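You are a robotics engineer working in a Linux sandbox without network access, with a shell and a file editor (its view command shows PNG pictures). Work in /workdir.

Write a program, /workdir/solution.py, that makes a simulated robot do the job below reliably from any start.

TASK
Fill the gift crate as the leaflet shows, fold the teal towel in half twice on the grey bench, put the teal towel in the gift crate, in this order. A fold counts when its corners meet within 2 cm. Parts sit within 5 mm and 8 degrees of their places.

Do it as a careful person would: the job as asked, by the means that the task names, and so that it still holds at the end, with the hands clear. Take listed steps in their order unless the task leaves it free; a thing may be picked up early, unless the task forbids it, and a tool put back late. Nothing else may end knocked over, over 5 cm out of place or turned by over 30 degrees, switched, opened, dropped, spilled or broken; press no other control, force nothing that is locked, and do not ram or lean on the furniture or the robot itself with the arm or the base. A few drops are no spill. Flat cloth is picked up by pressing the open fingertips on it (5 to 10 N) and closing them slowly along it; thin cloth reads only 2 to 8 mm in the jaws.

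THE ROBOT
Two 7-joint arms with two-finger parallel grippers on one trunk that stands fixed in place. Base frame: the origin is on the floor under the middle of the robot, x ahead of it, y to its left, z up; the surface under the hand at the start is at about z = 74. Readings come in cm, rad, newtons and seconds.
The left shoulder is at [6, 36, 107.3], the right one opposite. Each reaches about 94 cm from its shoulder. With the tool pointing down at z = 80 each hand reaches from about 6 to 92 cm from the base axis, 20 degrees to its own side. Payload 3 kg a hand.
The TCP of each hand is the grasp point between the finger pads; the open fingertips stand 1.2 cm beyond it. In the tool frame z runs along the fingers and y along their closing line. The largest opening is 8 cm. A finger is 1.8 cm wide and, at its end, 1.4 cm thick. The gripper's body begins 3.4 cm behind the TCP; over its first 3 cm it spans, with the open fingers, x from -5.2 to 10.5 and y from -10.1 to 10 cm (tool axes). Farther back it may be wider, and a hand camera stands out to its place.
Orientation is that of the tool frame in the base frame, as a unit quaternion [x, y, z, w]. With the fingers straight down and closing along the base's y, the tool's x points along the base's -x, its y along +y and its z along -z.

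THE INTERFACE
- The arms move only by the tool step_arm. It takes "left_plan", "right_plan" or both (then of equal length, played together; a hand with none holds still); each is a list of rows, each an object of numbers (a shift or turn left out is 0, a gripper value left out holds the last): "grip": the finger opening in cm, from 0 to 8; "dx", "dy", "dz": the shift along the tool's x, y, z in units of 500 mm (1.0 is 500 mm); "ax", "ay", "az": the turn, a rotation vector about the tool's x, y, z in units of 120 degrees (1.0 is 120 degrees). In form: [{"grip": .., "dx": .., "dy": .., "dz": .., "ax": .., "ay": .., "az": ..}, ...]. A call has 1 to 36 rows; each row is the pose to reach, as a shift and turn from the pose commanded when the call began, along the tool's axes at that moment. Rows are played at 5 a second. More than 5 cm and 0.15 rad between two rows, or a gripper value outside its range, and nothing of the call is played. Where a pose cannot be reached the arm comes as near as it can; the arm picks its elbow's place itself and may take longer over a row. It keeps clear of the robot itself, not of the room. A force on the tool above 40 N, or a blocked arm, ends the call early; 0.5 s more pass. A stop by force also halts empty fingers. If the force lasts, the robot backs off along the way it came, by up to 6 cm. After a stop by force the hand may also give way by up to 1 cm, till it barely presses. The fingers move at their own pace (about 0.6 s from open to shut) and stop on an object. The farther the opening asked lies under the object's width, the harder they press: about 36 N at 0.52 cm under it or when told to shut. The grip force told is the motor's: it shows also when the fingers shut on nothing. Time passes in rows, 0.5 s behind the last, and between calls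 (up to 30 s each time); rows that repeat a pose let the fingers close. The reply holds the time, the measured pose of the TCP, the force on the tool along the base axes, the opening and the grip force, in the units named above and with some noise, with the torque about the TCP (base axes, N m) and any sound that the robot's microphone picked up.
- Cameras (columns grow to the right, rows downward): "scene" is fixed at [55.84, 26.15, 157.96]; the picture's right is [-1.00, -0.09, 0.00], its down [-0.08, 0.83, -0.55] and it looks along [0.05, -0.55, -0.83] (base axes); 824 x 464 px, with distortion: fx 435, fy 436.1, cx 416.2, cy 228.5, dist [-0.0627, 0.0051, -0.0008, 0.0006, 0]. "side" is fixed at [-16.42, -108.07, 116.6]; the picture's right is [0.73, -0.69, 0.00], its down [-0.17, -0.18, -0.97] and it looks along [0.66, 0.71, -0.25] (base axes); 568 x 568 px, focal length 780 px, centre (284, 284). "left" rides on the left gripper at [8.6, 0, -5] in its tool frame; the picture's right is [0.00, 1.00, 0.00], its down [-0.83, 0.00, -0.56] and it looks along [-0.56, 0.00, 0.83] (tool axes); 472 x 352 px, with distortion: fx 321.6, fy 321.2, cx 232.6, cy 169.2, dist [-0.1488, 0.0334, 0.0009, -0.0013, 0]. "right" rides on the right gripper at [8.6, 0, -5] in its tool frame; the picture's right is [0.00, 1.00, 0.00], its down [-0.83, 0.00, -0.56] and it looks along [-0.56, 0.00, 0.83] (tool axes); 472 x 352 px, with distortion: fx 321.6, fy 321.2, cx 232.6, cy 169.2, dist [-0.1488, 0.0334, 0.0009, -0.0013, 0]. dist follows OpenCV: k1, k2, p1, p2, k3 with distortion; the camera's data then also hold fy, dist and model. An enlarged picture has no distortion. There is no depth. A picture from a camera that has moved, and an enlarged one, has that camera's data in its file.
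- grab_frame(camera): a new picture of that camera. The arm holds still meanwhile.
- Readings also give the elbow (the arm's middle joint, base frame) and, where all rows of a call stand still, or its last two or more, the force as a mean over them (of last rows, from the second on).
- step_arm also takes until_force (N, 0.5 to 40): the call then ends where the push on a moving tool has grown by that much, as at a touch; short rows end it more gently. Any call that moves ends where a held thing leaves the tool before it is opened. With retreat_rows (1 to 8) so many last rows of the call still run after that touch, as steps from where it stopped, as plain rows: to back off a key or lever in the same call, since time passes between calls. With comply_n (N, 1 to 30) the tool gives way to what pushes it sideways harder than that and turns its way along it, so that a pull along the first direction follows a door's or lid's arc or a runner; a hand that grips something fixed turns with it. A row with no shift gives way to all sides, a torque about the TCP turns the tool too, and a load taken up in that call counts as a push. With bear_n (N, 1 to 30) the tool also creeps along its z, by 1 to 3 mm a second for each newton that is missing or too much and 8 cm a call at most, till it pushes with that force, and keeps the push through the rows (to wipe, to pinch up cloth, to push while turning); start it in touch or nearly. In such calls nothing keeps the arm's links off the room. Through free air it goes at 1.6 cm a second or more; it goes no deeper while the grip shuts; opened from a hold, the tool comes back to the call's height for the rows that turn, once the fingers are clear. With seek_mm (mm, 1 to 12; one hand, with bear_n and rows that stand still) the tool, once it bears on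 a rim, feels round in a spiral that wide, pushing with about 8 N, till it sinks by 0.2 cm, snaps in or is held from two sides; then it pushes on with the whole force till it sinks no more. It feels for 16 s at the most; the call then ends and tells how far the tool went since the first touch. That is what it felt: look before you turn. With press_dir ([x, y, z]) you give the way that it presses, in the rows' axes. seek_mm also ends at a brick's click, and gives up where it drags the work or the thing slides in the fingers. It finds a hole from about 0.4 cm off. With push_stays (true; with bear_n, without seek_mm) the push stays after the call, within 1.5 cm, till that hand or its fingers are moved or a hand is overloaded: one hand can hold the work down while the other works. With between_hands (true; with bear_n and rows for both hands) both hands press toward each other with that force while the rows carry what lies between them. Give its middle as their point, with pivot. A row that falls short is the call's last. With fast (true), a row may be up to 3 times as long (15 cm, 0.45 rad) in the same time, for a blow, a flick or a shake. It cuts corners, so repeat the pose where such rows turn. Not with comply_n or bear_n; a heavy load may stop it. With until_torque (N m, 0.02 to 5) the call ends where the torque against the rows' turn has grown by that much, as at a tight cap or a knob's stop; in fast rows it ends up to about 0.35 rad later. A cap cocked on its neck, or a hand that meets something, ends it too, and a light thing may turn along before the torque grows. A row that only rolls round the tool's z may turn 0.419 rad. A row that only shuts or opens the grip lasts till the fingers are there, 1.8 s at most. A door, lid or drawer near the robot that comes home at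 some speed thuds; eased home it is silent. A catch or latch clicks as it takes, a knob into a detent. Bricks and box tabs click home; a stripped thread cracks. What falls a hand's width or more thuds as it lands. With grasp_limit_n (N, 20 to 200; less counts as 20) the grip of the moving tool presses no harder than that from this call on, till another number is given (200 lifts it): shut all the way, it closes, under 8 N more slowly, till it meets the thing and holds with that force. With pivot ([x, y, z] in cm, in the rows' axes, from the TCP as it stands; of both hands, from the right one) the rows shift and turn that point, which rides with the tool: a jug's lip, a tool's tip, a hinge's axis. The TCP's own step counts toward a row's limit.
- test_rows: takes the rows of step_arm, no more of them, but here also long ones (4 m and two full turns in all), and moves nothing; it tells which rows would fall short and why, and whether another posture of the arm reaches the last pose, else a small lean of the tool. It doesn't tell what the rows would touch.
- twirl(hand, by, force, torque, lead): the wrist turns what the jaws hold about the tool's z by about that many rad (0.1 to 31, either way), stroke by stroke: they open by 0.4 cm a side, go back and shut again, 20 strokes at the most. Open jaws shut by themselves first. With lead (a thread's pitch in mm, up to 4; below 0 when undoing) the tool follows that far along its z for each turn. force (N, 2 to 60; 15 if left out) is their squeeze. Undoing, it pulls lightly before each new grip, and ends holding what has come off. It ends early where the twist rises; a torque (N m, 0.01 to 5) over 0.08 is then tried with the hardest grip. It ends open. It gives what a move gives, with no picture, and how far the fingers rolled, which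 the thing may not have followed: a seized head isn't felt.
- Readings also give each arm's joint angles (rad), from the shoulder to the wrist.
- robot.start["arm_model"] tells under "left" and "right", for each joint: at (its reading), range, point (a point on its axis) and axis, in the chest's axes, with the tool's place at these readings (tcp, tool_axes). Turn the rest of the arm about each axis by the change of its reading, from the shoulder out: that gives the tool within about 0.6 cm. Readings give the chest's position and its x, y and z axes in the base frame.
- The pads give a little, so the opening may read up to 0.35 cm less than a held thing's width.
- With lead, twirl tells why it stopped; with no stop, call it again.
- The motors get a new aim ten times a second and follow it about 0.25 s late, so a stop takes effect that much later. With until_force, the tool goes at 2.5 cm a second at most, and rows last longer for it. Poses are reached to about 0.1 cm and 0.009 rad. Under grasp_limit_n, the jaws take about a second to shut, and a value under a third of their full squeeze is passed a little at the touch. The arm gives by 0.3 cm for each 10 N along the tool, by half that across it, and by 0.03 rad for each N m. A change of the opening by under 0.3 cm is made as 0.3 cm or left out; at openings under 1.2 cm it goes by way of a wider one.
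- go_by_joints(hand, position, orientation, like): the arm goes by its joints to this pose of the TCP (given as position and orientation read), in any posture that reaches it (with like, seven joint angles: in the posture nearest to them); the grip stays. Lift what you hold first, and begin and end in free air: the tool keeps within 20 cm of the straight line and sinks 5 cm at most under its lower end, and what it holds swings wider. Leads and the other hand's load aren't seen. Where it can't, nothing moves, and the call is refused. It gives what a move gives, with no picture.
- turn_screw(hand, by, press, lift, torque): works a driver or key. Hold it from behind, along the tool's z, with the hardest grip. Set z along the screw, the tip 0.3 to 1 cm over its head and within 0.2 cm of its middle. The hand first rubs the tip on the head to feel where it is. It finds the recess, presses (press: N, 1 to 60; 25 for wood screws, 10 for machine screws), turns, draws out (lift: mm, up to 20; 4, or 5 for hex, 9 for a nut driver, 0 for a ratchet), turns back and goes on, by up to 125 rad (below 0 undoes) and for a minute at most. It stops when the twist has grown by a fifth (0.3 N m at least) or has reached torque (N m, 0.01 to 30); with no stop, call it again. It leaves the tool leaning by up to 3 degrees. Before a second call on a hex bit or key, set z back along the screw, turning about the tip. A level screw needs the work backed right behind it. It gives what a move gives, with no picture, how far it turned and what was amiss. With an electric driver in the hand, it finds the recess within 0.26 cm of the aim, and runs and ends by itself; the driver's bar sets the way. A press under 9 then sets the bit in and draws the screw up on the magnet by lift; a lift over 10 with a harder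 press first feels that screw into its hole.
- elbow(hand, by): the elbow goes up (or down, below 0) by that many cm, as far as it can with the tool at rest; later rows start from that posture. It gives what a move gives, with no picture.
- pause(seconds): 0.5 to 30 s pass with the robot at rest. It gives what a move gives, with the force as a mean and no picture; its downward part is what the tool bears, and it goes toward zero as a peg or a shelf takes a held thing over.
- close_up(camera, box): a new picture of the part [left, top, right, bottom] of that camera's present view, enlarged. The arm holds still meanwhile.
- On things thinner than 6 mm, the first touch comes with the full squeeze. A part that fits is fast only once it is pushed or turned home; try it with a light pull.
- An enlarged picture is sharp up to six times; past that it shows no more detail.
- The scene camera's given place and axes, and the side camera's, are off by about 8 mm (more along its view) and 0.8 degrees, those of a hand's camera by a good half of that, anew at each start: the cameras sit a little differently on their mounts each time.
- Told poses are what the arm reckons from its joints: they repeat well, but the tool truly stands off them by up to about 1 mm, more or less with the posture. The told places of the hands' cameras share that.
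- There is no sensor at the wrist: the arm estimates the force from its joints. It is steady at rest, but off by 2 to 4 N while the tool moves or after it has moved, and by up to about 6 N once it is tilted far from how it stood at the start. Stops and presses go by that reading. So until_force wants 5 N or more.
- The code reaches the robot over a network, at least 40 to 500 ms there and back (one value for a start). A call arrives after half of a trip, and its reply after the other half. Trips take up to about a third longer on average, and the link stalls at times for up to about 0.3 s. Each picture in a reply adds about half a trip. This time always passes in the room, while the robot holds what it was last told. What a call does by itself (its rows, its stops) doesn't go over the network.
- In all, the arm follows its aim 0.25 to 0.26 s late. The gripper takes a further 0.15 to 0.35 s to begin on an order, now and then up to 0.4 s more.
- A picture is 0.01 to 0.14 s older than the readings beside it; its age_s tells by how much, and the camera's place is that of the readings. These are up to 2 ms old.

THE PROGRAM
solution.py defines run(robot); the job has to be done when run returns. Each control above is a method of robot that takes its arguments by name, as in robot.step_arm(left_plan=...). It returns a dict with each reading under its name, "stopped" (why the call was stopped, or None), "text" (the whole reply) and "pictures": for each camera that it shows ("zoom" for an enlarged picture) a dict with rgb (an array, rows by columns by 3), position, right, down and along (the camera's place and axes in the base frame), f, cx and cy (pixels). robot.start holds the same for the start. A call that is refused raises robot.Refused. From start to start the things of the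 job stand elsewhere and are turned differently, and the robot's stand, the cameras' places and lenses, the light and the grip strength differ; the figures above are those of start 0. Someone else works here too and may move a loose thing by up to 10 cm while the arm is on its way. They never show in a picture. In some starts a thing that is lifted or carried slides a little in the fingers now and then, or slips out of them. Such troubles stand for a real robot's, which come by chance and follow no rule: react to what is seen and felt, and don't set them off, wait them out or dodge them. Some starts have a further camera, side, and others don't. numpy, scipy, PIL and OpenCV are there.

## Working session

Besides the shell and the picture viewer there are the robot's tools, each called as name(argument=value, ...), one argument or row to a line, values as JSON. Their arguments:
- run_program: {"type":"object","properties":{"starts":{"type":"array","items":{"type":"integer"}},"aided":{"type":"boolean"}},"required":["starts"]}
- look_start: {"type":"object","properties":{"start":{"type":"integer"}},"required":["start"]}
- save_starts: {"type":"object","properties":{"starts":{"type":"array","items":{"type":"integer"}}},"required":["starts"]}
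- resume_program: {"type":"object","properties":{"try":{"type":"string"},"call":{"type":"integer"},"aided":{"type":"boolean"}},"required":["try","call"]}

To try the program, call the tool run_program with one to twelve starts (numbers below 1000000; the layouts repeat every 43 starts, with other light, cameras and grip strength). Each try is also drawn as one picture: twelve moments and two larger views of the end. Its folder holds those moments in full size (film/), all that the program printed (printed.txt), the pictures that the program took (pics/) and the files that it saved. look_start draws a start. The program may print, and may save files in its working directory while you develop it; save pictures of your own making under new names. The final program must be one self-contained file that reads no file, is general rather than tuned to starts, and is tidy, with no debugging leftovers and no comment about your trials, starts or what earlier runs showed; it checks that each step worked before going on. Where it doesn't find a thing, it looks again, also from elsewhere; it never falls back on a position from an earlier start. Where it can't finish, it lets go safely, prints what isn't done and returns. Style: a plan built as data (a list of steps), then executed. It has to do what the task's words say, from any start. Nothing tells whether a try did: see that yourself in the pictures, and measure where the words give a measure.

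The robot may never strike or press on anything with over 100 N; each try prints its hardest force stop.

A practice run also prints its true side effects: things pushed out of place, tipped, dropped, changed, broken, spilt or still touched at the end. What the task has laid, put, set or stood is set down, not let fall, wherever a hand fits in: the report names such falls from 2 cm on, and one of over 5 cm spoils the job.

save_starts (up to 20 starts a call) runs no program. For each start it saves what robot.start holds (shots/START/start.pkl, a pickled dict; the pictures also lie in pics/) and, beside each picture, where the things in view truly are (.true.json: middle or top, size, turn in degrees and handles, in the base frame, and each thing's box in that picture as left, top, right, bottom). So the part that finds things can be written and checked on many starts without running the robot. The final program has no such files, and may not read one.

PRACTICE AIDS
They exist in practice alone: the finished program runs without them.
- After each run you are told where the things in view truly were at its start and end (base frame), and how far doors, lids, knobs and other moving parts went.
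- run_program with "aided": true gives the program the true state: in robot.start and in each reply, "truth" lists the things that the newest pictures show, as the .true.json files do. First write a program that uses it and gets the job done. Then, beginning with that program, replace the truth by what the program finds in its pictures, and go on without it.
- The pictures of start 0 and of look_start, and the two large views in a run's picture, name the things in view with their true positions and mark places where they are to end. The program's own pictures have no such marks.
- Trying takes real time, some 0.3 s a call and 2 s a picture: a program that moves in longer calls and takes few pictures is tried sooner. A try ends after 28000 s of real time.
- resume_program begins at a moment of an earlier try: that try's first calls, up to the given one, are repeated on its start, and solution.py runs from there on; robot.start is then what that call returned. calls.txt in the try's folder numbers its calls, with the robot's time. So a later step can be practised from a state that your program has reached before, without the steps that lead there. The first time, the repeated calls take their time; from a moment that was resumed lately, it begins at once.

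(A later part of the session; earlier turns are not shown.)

View /workdir/v/a.png

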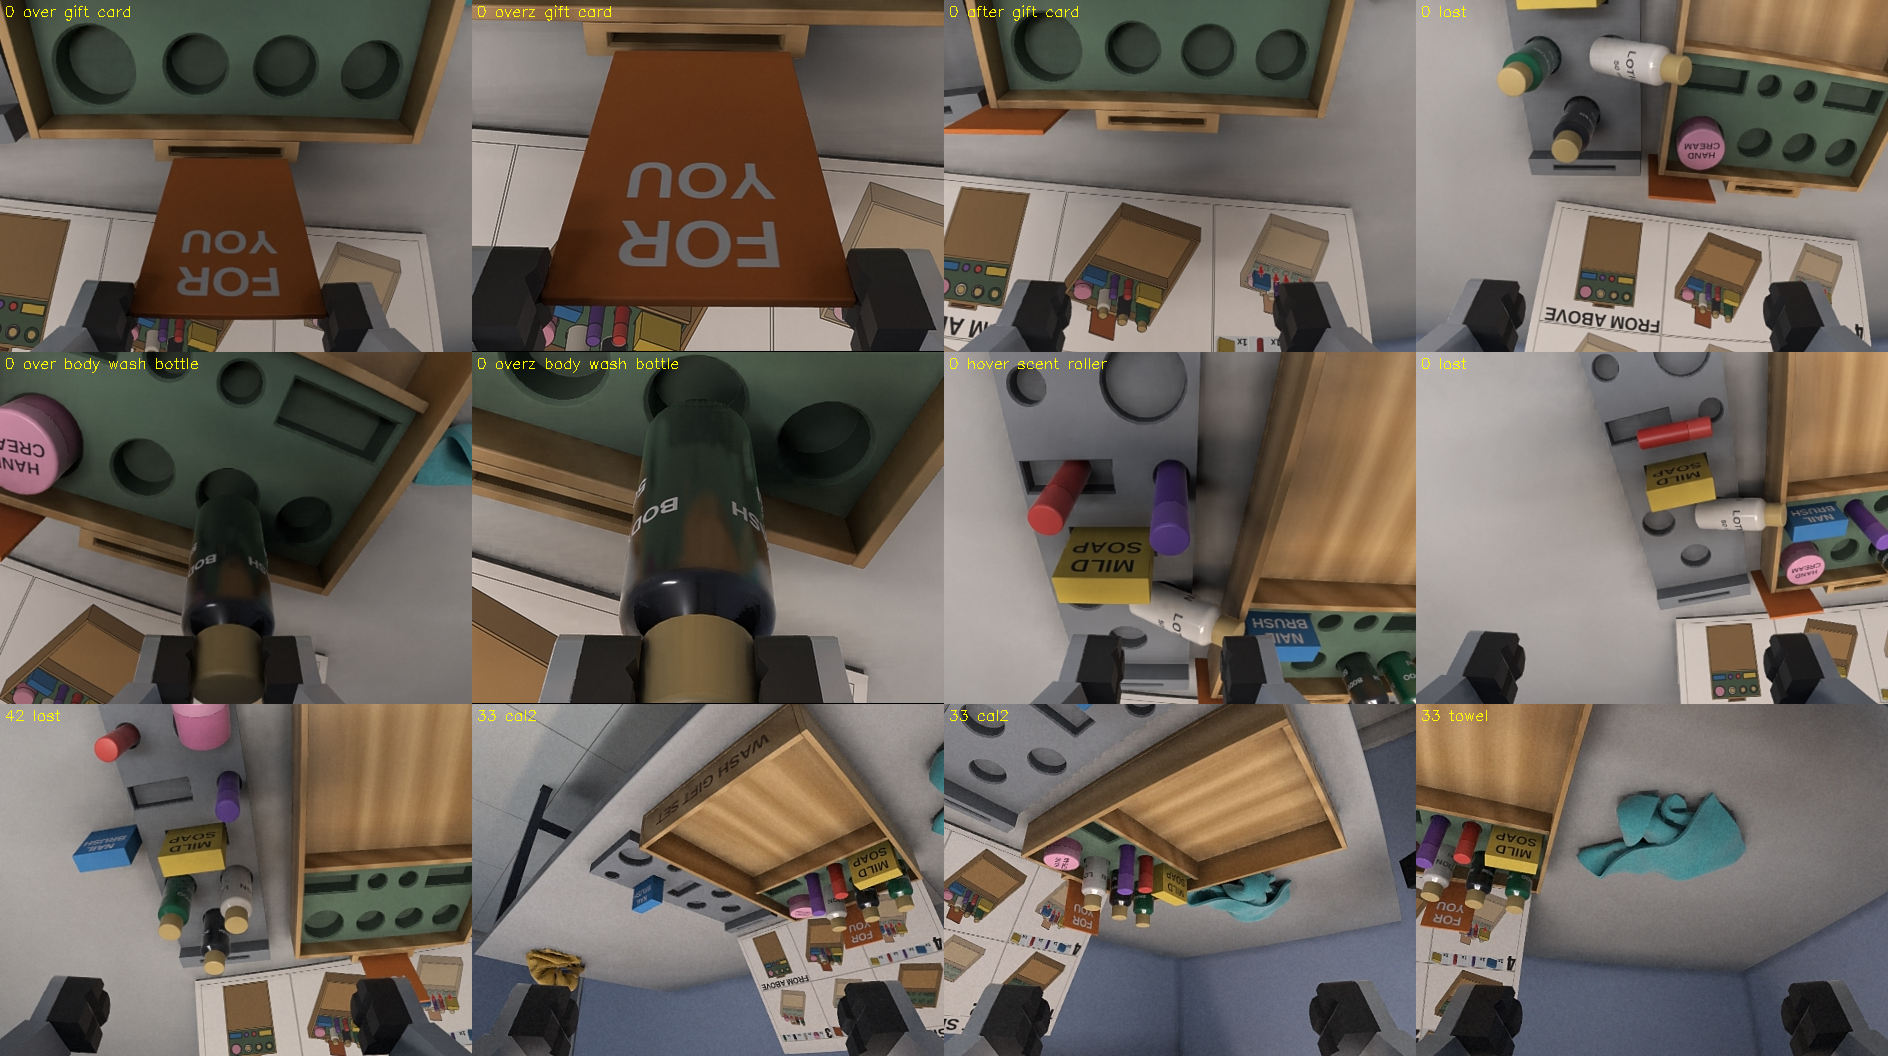

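```bash
cd /workdir && ls -la . src dev
```

```text
.:
total 104
drwxr-xr-x  9 agent agent  4096 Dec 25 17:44 .
drwxr-xr-x 22 root  root   4096 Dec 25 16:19 ..
-rwxr-xr-x  1 agent agent   137 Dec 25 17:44 build.sh
drwxr-xr-x  2 agent agent  4096 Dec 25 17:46 dev
-rw-r--r--  1 agent agent   989 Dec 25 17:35 geo0.py
-rw-r--r--  1 agent agent  3409 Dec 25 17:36 geo1.py
-rw-r--r--  1 agent agent  1532 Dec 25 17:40 geo2.py
-rwxr-xr-x  1 agent agent    32 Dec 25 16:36 last.sh
-rw-r--r--  1 agent agent   803 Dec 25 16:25 mont.py
-rw-r--r--  1 agent agent   756 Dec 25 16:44 mp.py
drwxr-xr-x  2 agent agent  4096 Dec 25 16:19 pics
drwxr-xr-x 34 agent agent  4096 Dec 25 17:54 runs
drwxr-xr-x 52 agent agent  4096 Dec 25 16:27 shots
-rw-r--r--  1 agent agent 26804 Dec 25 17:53 solution.py
drwxr-xr-x  2 agent agent  4096 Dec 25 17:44 src
drwxr-xr-x  3 agent agent  4096 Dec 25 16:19 start0
-rw-r--r--  1 agent agent   306 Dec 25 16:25 tr.py
drwxr-xr-x  2 agent agent  4096 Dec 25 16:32 v

dev:
total 104
drwxr-xr-x 2 agent agent 4096 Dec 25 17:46 .
drwxr-xr-x 9 agent agent 4096 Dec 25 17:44 ..
-rw-r--r-- 1 agent agent 5500 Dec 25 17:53 aid1.py
-rw-r--r-- 1 agent agent 1669 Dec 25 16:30 e1.py
-rw-r--r-- 1 agent agent  612 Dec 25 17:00 e10.py
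-rw-r--r-- 1 agent agent 2108 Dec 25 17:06 e11.py
-rw-r--r-- 1 agent agent  759 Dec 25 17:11 e12.py
-rw-r--r-- 1 agent agent 2114 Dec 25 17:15 e13.py
-rw-r--r-- 1 agent agent 2042 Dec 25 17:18 e14.py
-rw-r--r-- 1 agent agent 1022 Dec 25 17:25 e15.py
-rw-r--r-- 1 agent agent 1037 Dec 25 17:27 e16.py
-rw-r--r-- 1 agent agent 1419 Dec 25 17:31 e17.py
-rw-r--r-- 1 agent agent 1299 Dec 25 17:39 e18.py
-rw-r--r-- 1 agent agent  605 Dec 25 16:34 e2.py
-rw-r--r-- 1 agent agent  786 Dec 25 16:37 e3.py
-rw-r--r-- 1 agent agent 1311 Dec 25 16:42 e4.py
-rw-r--r-- 1 agent agent  517 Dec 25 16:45 e5.py
-rw-r--r-- 1 agent agent 1117 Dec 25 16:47 e6.py
-rw-r--r-- 1 agent agent  229 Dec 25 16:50 e7.py
-rw-r--r-- 1 agent agent  710 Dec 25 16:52 e8.py
-rw-r--r-- 1 agent agent 1405 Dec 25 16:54 e9.py
-rw-r--r-- 1 agent agent  367 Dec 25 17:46 t1.py
-rw-r--r-- 1 agent agent 7631 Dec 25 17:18 x0.py
-rw-r--r-- 1 agent agent 1647 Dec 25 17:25 x1.py

src:
total 36
drwxr-xr-x 2 agent agent 4096 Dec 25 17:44 .
drwxr-xr-x 9 agent agent 4096 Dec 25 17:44 ..
-rw-r--r-- 1 agent agent 9294 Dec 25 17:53 a_core.py
-rw-r--r-- 1 agent agent 2199 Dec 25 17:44 b_sight.py
-rw-r--r-- 1 agent agent 6219 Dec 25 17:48 c_arms.py
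-rw-r--r-- 1 agent agent 3592 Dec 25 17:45 d_pack.py
```

```bash
cd /workdir && cat src/a_core.py src/b_sight.py
```

```text
"""Fills the gift crate, folds the teal towel twice and lays it in the crate.

Lengths are in cm, angles in degrees, and poses are 4 x 4 matrices in the base frame.
"""
from collections import namedtuple
from itertools import combinations, permutations, product

import cv2
import numpy as np
from scipy.spatial.transform import Rotation

BENCH_Z = 74.0
HANDS = ("left", "right")
SHOULDER = {"left": np.array([6.0, 36.0, 107.3]), "right": np.array([6.0, -36.0, 107.3])}
UP = np.array([0.0, 0.0, 1.0])
FINGERS_DOWN = np.diag([-1.0, 1.0, -1.0])
TIP = 1.2                                   # fingertips beyond the TCP
LENS = np.array([8.6, 0.0, -5.0])           # hand camera, tool frame


class Failed(Exception):
    """A step cannot be finished."""


# ---------------------------------------------------------------- geometry

def unit(v):
    v = np.asarray(v, float)
    return v / np.maximum(np.linalg.norm(v, axis=-1, keepdims=True), 1e-9)


def length(v):
    return float(np.linalg.norm(v))


def wrap(angle, period=360.0):
    return (angle + period / 2) % period - period / 2


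def bearing(v):
    return float(np.degrees(np.arctan2(v[1], v[0])))


def heading(angle):
    return np.array([np.cos(np.radians(angle)), np.sin(np.radians(angle))])


def spin(vector):
    """Rotation matrix of a rotation vector in rad."""
    return cv2.Rodrigues(np.asarray(vector, float))[0]


def spin_vector(matrix):
    return Rotation.from_matrix(matrix).as_rotvec()


def about(axis, angle):
    return spin(np.eye(3)["xyz".index(axis)] * np.radians(angle))


def pose(position=(0, 0, 0), axes=np.eye(3)):
    out = np.eye(4)
    out[:3, :3], out[:3, 3] = axes, position
    return out


def standing(xy, z, yaw):
    return pose([xy[0], xy[1], z], about("z", yaw))


def tool_axes(yaw, pitch=0.0, roll=0.0):
    """Fingers down with the camera looking toward yaw; pitch leans the fingers that way."""
    return about("z", yaw) @ about("y", -pitch) @ about("x", roll) @ FINGERS_DOWN


def shifted(frame, shift):
    return pose(frame[:3, 3] + shift, frame[:3, :3])


def at_height(frame, z):
    return shifted(frame, UP * (z - frame[2, 3]))


def apply(frame, points):
    return np.asarray(points, float) @ frame[:3, :3].T + frame[:3, 3]


def invert(frame):
    return pose(-frame[:3, :3].T @ frame[:3, 3], frame[:3, :3].T)


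def yaw_of(frame):
    return bearing(frame[:3, 0])


def tilt_of(frame):
    return float(np.degrees(np.arccos(np.clip(frame[2, 2], -1, 1))))


# ---------------------------------------------------------------- shapes of the things

Solid = namedtuple("Solid", "round centre half colour bevel")


def box(x, y, z, colour):
    span = np.sort(np.array([x, y, z], float), axis=1)
    return Solid(False, span.mean(1), (span[:, 1] - span[:, 0]) / 2, colour, 0.0)


def cylinder(radius, z, colour, bevel=0.0, at=(0.0, 0.0)):
    return Solid(True, np.array([*at, (z[0] + z[1]) / 2]),
                 np.array([radius, radius, (z[1] - z[0]) / 2]), colour, bevel)


def carton(thick, wide, tall, colour):
    return [box((-thick / 2, thick / 2), (-wide / 2, wide / 2), (0, tall), colour)]


def bottle(colour):
    return [cylinder(1.6, (0, 5.5), colour, 0.25), cylinder(1.6, (4.0, 7.15), colour, 0.9),
            cylinder(1.1, (7.15, 8.8), "cap", 0.15)]


class Body:
    """A rigid thing made of boxes and cylinders; its origin is the middle of its underside."""

    def __init__(self, name, solids, frame=None, hollows=()):
        self.name, self.solids, self.pose, self.hollows = name, solids, frame, list(hollows)
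        self.round = solids[0].round
        self.half = solids[0].half
        self.height = max(s.centre[2] + s.half[2] for s in solids)

    def at(self, frame):
        return Body(self.name, self.solids, frame, self.hollows)

    @property
    def middle(self):
        return apply(self.pose, UP * self.height / 2)

    def distance(self, points):
        """Signed distance of the points from the surface."""
        local = apply(invert(self.pose), points)
        nearest = np.inf
        for solid in self.solids:
            p = np.abs(local - solid.centre)
            if solid.round:
                q = np.stack([np.hypot(p[..., 0], p[..., 1]), p[..., 2]], -1) - solid.half[1:]
            else:
                q = p - solid.half
            outside = np.linalg.norm(np.maximum(q, 0), axis=-1)
            nearest = np.minimum(nearest, outside + np.minimum(q.max(-1), 0))
        return nearest


# name: solids, place in the crate (x toward the card slot, y to the left), place in the holder
Part = namedtuple("Part", "solids seat stock")
PARTS = {
    "gift card": Part(carton(0.3, 6.0, 9.0, "orange"), (16.6, 0.0, 2.8), (14.8, 0.0)),
    "hand cream jar": Part([cylinder(2.2, (0, 4.4), "pink", 0.25)], (12.48, -7.4, 1.0), (-12.9, 2.7)),
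    "lotion bottle": Part(bottle("white"), (12.48, -1.7, 1.0), (3.8, 3.2)),
    "body wash bottle": Part(bottle("black"), (12.48, 3.2, 1.0), (9.5, 0.0)),
    "shampoo bottle": Part(bottle("green"), (12.48, 8.1, 1.0), (3.8, -3.2)),
    "nail brush carton": Part(carton(2.0, 5.6, 5.2, "blue"), (6.47, -7.1, 1.0), (-7.1, -2.5)),
    "scent roller": Part([cylinder(0.95, (0, 8.0), "purple", 0.15)], (6.47, -1.9, 1.0), (-7.1, 4.2)),
    "lip balm": Part([cylinder(0.95, (0, 6.6), "red", 0.15)], (6.47, 1.7, 1.0), (-12.9, -4.0)),
    "soap carton": Part(carton(2.2, 5.8, 6.2, "yellow"), (6.47, 7.0, 1.0), (-1.9, 0.0)),
}
POCKET_PLAY, POCKET_EDGE_Z = 0.08, 2.76
CRATE_FLOOR, INSERT_TOP, CRATE_TOP = 0.6, 3.0, 5.0
BAY = np.array([[-16.7, -10.5], [3.7, 10.5]])       # the towel's compartment
HOLDER_FLOOR, HOLDER_TOP = 0.4, 3.4


def make_crate():
    walls = (0, CRATE_TOP)
    solids = [box((-17.3, 15.9), (-11.1, 11.1), (0, CRATE_FLOOR), "wood"),
              box((-17.3, 15.9), (-11.1, -10.5), walls, "wood"),
              box((-17.3, 15.9), (10.5, 11.1), walls, "wood"),
              box((-17.3, -16.7), (-11.1, 11.1), walls, "wood"),
              box((15.3, 15.9), (-11.1, 11.1), walls, "wood"),
              box((15.9, 17.3), (-4.0, 4.0), walls, "wood"),
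              box((3.7, 4.27), (-10.5, 10.5), (0, 3.6), "wood"),
              box((4.27, 15.3), (-10.5, 10.5), (0, INSERT_TOP), "insert")]
    pockets = [Solid(part.solids[0].round, np.array([*part.seat[:2], POCKET_EDGE_Z]),
                     (part.solids[0].half + POCKET_PLAY) * (1, 1, 0), "pocket", 0.0)
               for name, part in PARTS.items() if name != "gift card"]
    return Body("gift crate", solids, hollows=pockets)


def make_holder():
    return Body("holder", [box((-15.85, 15.85), (-5.8, 5.8), (0, HOLDER_TOP), "holder"),
                           box((13.75, 15.85), (-5.8, 5.8), (0, 5.0), "holder")])


def make_hand(opening, frame=np.eye(4), slack=0.0):
    solids = [box((-2.2, 2.2), (-10.1, 10.1), (-5.0, -3.4), "hand"),
              box((-3.2, 3.2), (-10.1, 10.1), (-11.0, -5.0), "hand"),
              box((-5.7, -3.2), (-2.0, 2.0), (-9.2, -4.6), "hand"),
              box((7.2, 11.8), (-1.8, 1.8), (-10.0, -5.2), "hand")]
    for side, (z, thick) in product((-1, 1), (((0, TIP), 1.5), ((-1.7, 0), 2.1), ((-3.4, -1.7), 2.8))):
        solids.append(box((-0.9, 0.9), (side * opening / 2, side * (opening / 2 + thick)), z, "hand"))
    if slack:
        solids = [s._replace(half=s.half + slack) for s in solids[4:]]
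    return Body("hand", solids, frame)


def hand_skin(opening):
    """Points on the hand's surface, in the tool frame."""
    points = []
    for solid in make_hand(opening).solids:
        step = 0.45 if solid.half[0] < 1 else 0.9
        axes = [np.linspace(-h, h, int(np.ceil(2 * h / step)) + 1) for h in solid.half]
        grid = np.stack(np.meshgrid(*axes), -1).reshape(-1, 3)
        on_edges = np.isclose(np.abs(grid), solid.half).sum(1) >= 2
        points.append(grid[on_edges | np.isclose(grid[:, 2], solid.half[2])] + solid.centre)
    return np.vstack(points)


def hit_depth(solid, origin, rays):
    """How far each ray goes until it meets the solid (body frame)."""
    origin = origin - solid.centre
    with np.errstate(all="ignore"):
        a, b = (-solid.half - origin) / rays, (solid.half - origin) / rays
        near, far = np.minimum(a, b), np.maximum(a, b)
        if solid.round:
            square, along = (rays[:, :2] ** 2).sum(1), rays[:, :2] @ origin[:2]
            root = np.sqrt(along ** 2 - square * (origin[:2] @ origin[:2] - solid.half[0] ** 2))
            near[:, :2], far[:, :2] = ((-along - root) / square)[:, None], ((root - along) / square)[:, None]
        enter, leave = near.max(1), far.min(1)
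        return np.where((enter < leave) & (enter > 0), enter, np.inf)


def cast(bodies, origin, rays):
    """Depth, colour name and body number (-1: the bench) of what each ray meets first."""
    depth = np.where(rays[:, 2] < -1e-6, (BENCH_Z - origin[2]) / np.minimum(rays[:, 2], -1e-6), 1e3)
    colour, owner = np.full(len(rays), "bench", "U8"), np.full(len(rays), -1)
    for number, body in enumerate(bodies):
        start, local = apply(invert(body.pose), origin), rays @ body.pose[:3, :3]
        for solid in body.solids:
            hit = hit_depth(solid, start, local)
            nearer = hit < depth
            depth[nearer], colour[nearer], owner[nearer] = hit[nearer], solid.colour, number
    return depth, colour, owner


# ---------------------------------------------------------------- pictures

class View:
    """One picture with its camera; the mount's error is shared by all pictures of that camera."""

    def __init__(self, picture, mount, tool=None, opening=None):
        self.picture, self.mount = picture, mount
        self.tool_axes = np.eye(3) if tool is None else tool[:3, :3]
        self.fingers = [] if tool is None else [make_hand(opening, tool, slack=0.25)]
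        self.rgb = cv2.GaussianBlur(picture["rgb"].astype(np.float32), (0, 0), 0.7)
        self.size = np.array(self.rgb.shape[1::-1])
        self.focal = np.array([picture["f"], picture.get("fy", picture["f"])])
        self.centre = np.array([picture["cx"], picture["cy"]])
        self.dist = np.array(picture.get("dist", np.zeros(5)), float)

    @property
    def position(self):
        return self.picture["position"] + self.tool_axes @ self.mount[:3]

    @property
    def axes(self):
        told = np.column_stack([self.picture[key] for key in ("right", "down", "along")])
        return spin(self.tool_axes @ self.mount[3:]) @ told

    def project(self, points):
        local = (np.asarray(points, float) - self.position) @ self.axes
        x, y = np.moveaxis(local[..., :2] / np.maximum(local[..., 2:], 1e-3), -1, 0)
        k1, k2, p1, p2, k3 = self.dist
        r = np.minimum(x * x + y * y, 2.0)
        radial = 1 + r * (k1 + r * (k2 + r * k3))
        bent = np.stack([x * radial + 2 * p1 * x * y + p2 * (r + 2 * x * x),
                         y * radial + 2 * p2 * x * y + p1 * (r + 2 * y * y)], -1)
        return bent * self.focal + self.centre

    def rays(self, pixels):
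        flat = ((np.asarray(pixels, float) - self.centre) / self.focal).reshape(-1, 1, 2)
        straight = cv2.undistortPoints(flat, np.eye(3), self.dist)[:, 0]
        return unit(np.column_stack([straight, np.ones(len(straight))]) @ self.axes.T)

    def on_level(self, pixels, z):
        rays = self.rays(pixels)
        return self.position + rays * ((z - self.position[2]) / np.minimum(rays[:, 2:], -1e-3))

    def holds(self, pixels, border=2.0):
        return ((pixels > border) & (pixels < self.size - 1 - border)).all(-1)
```

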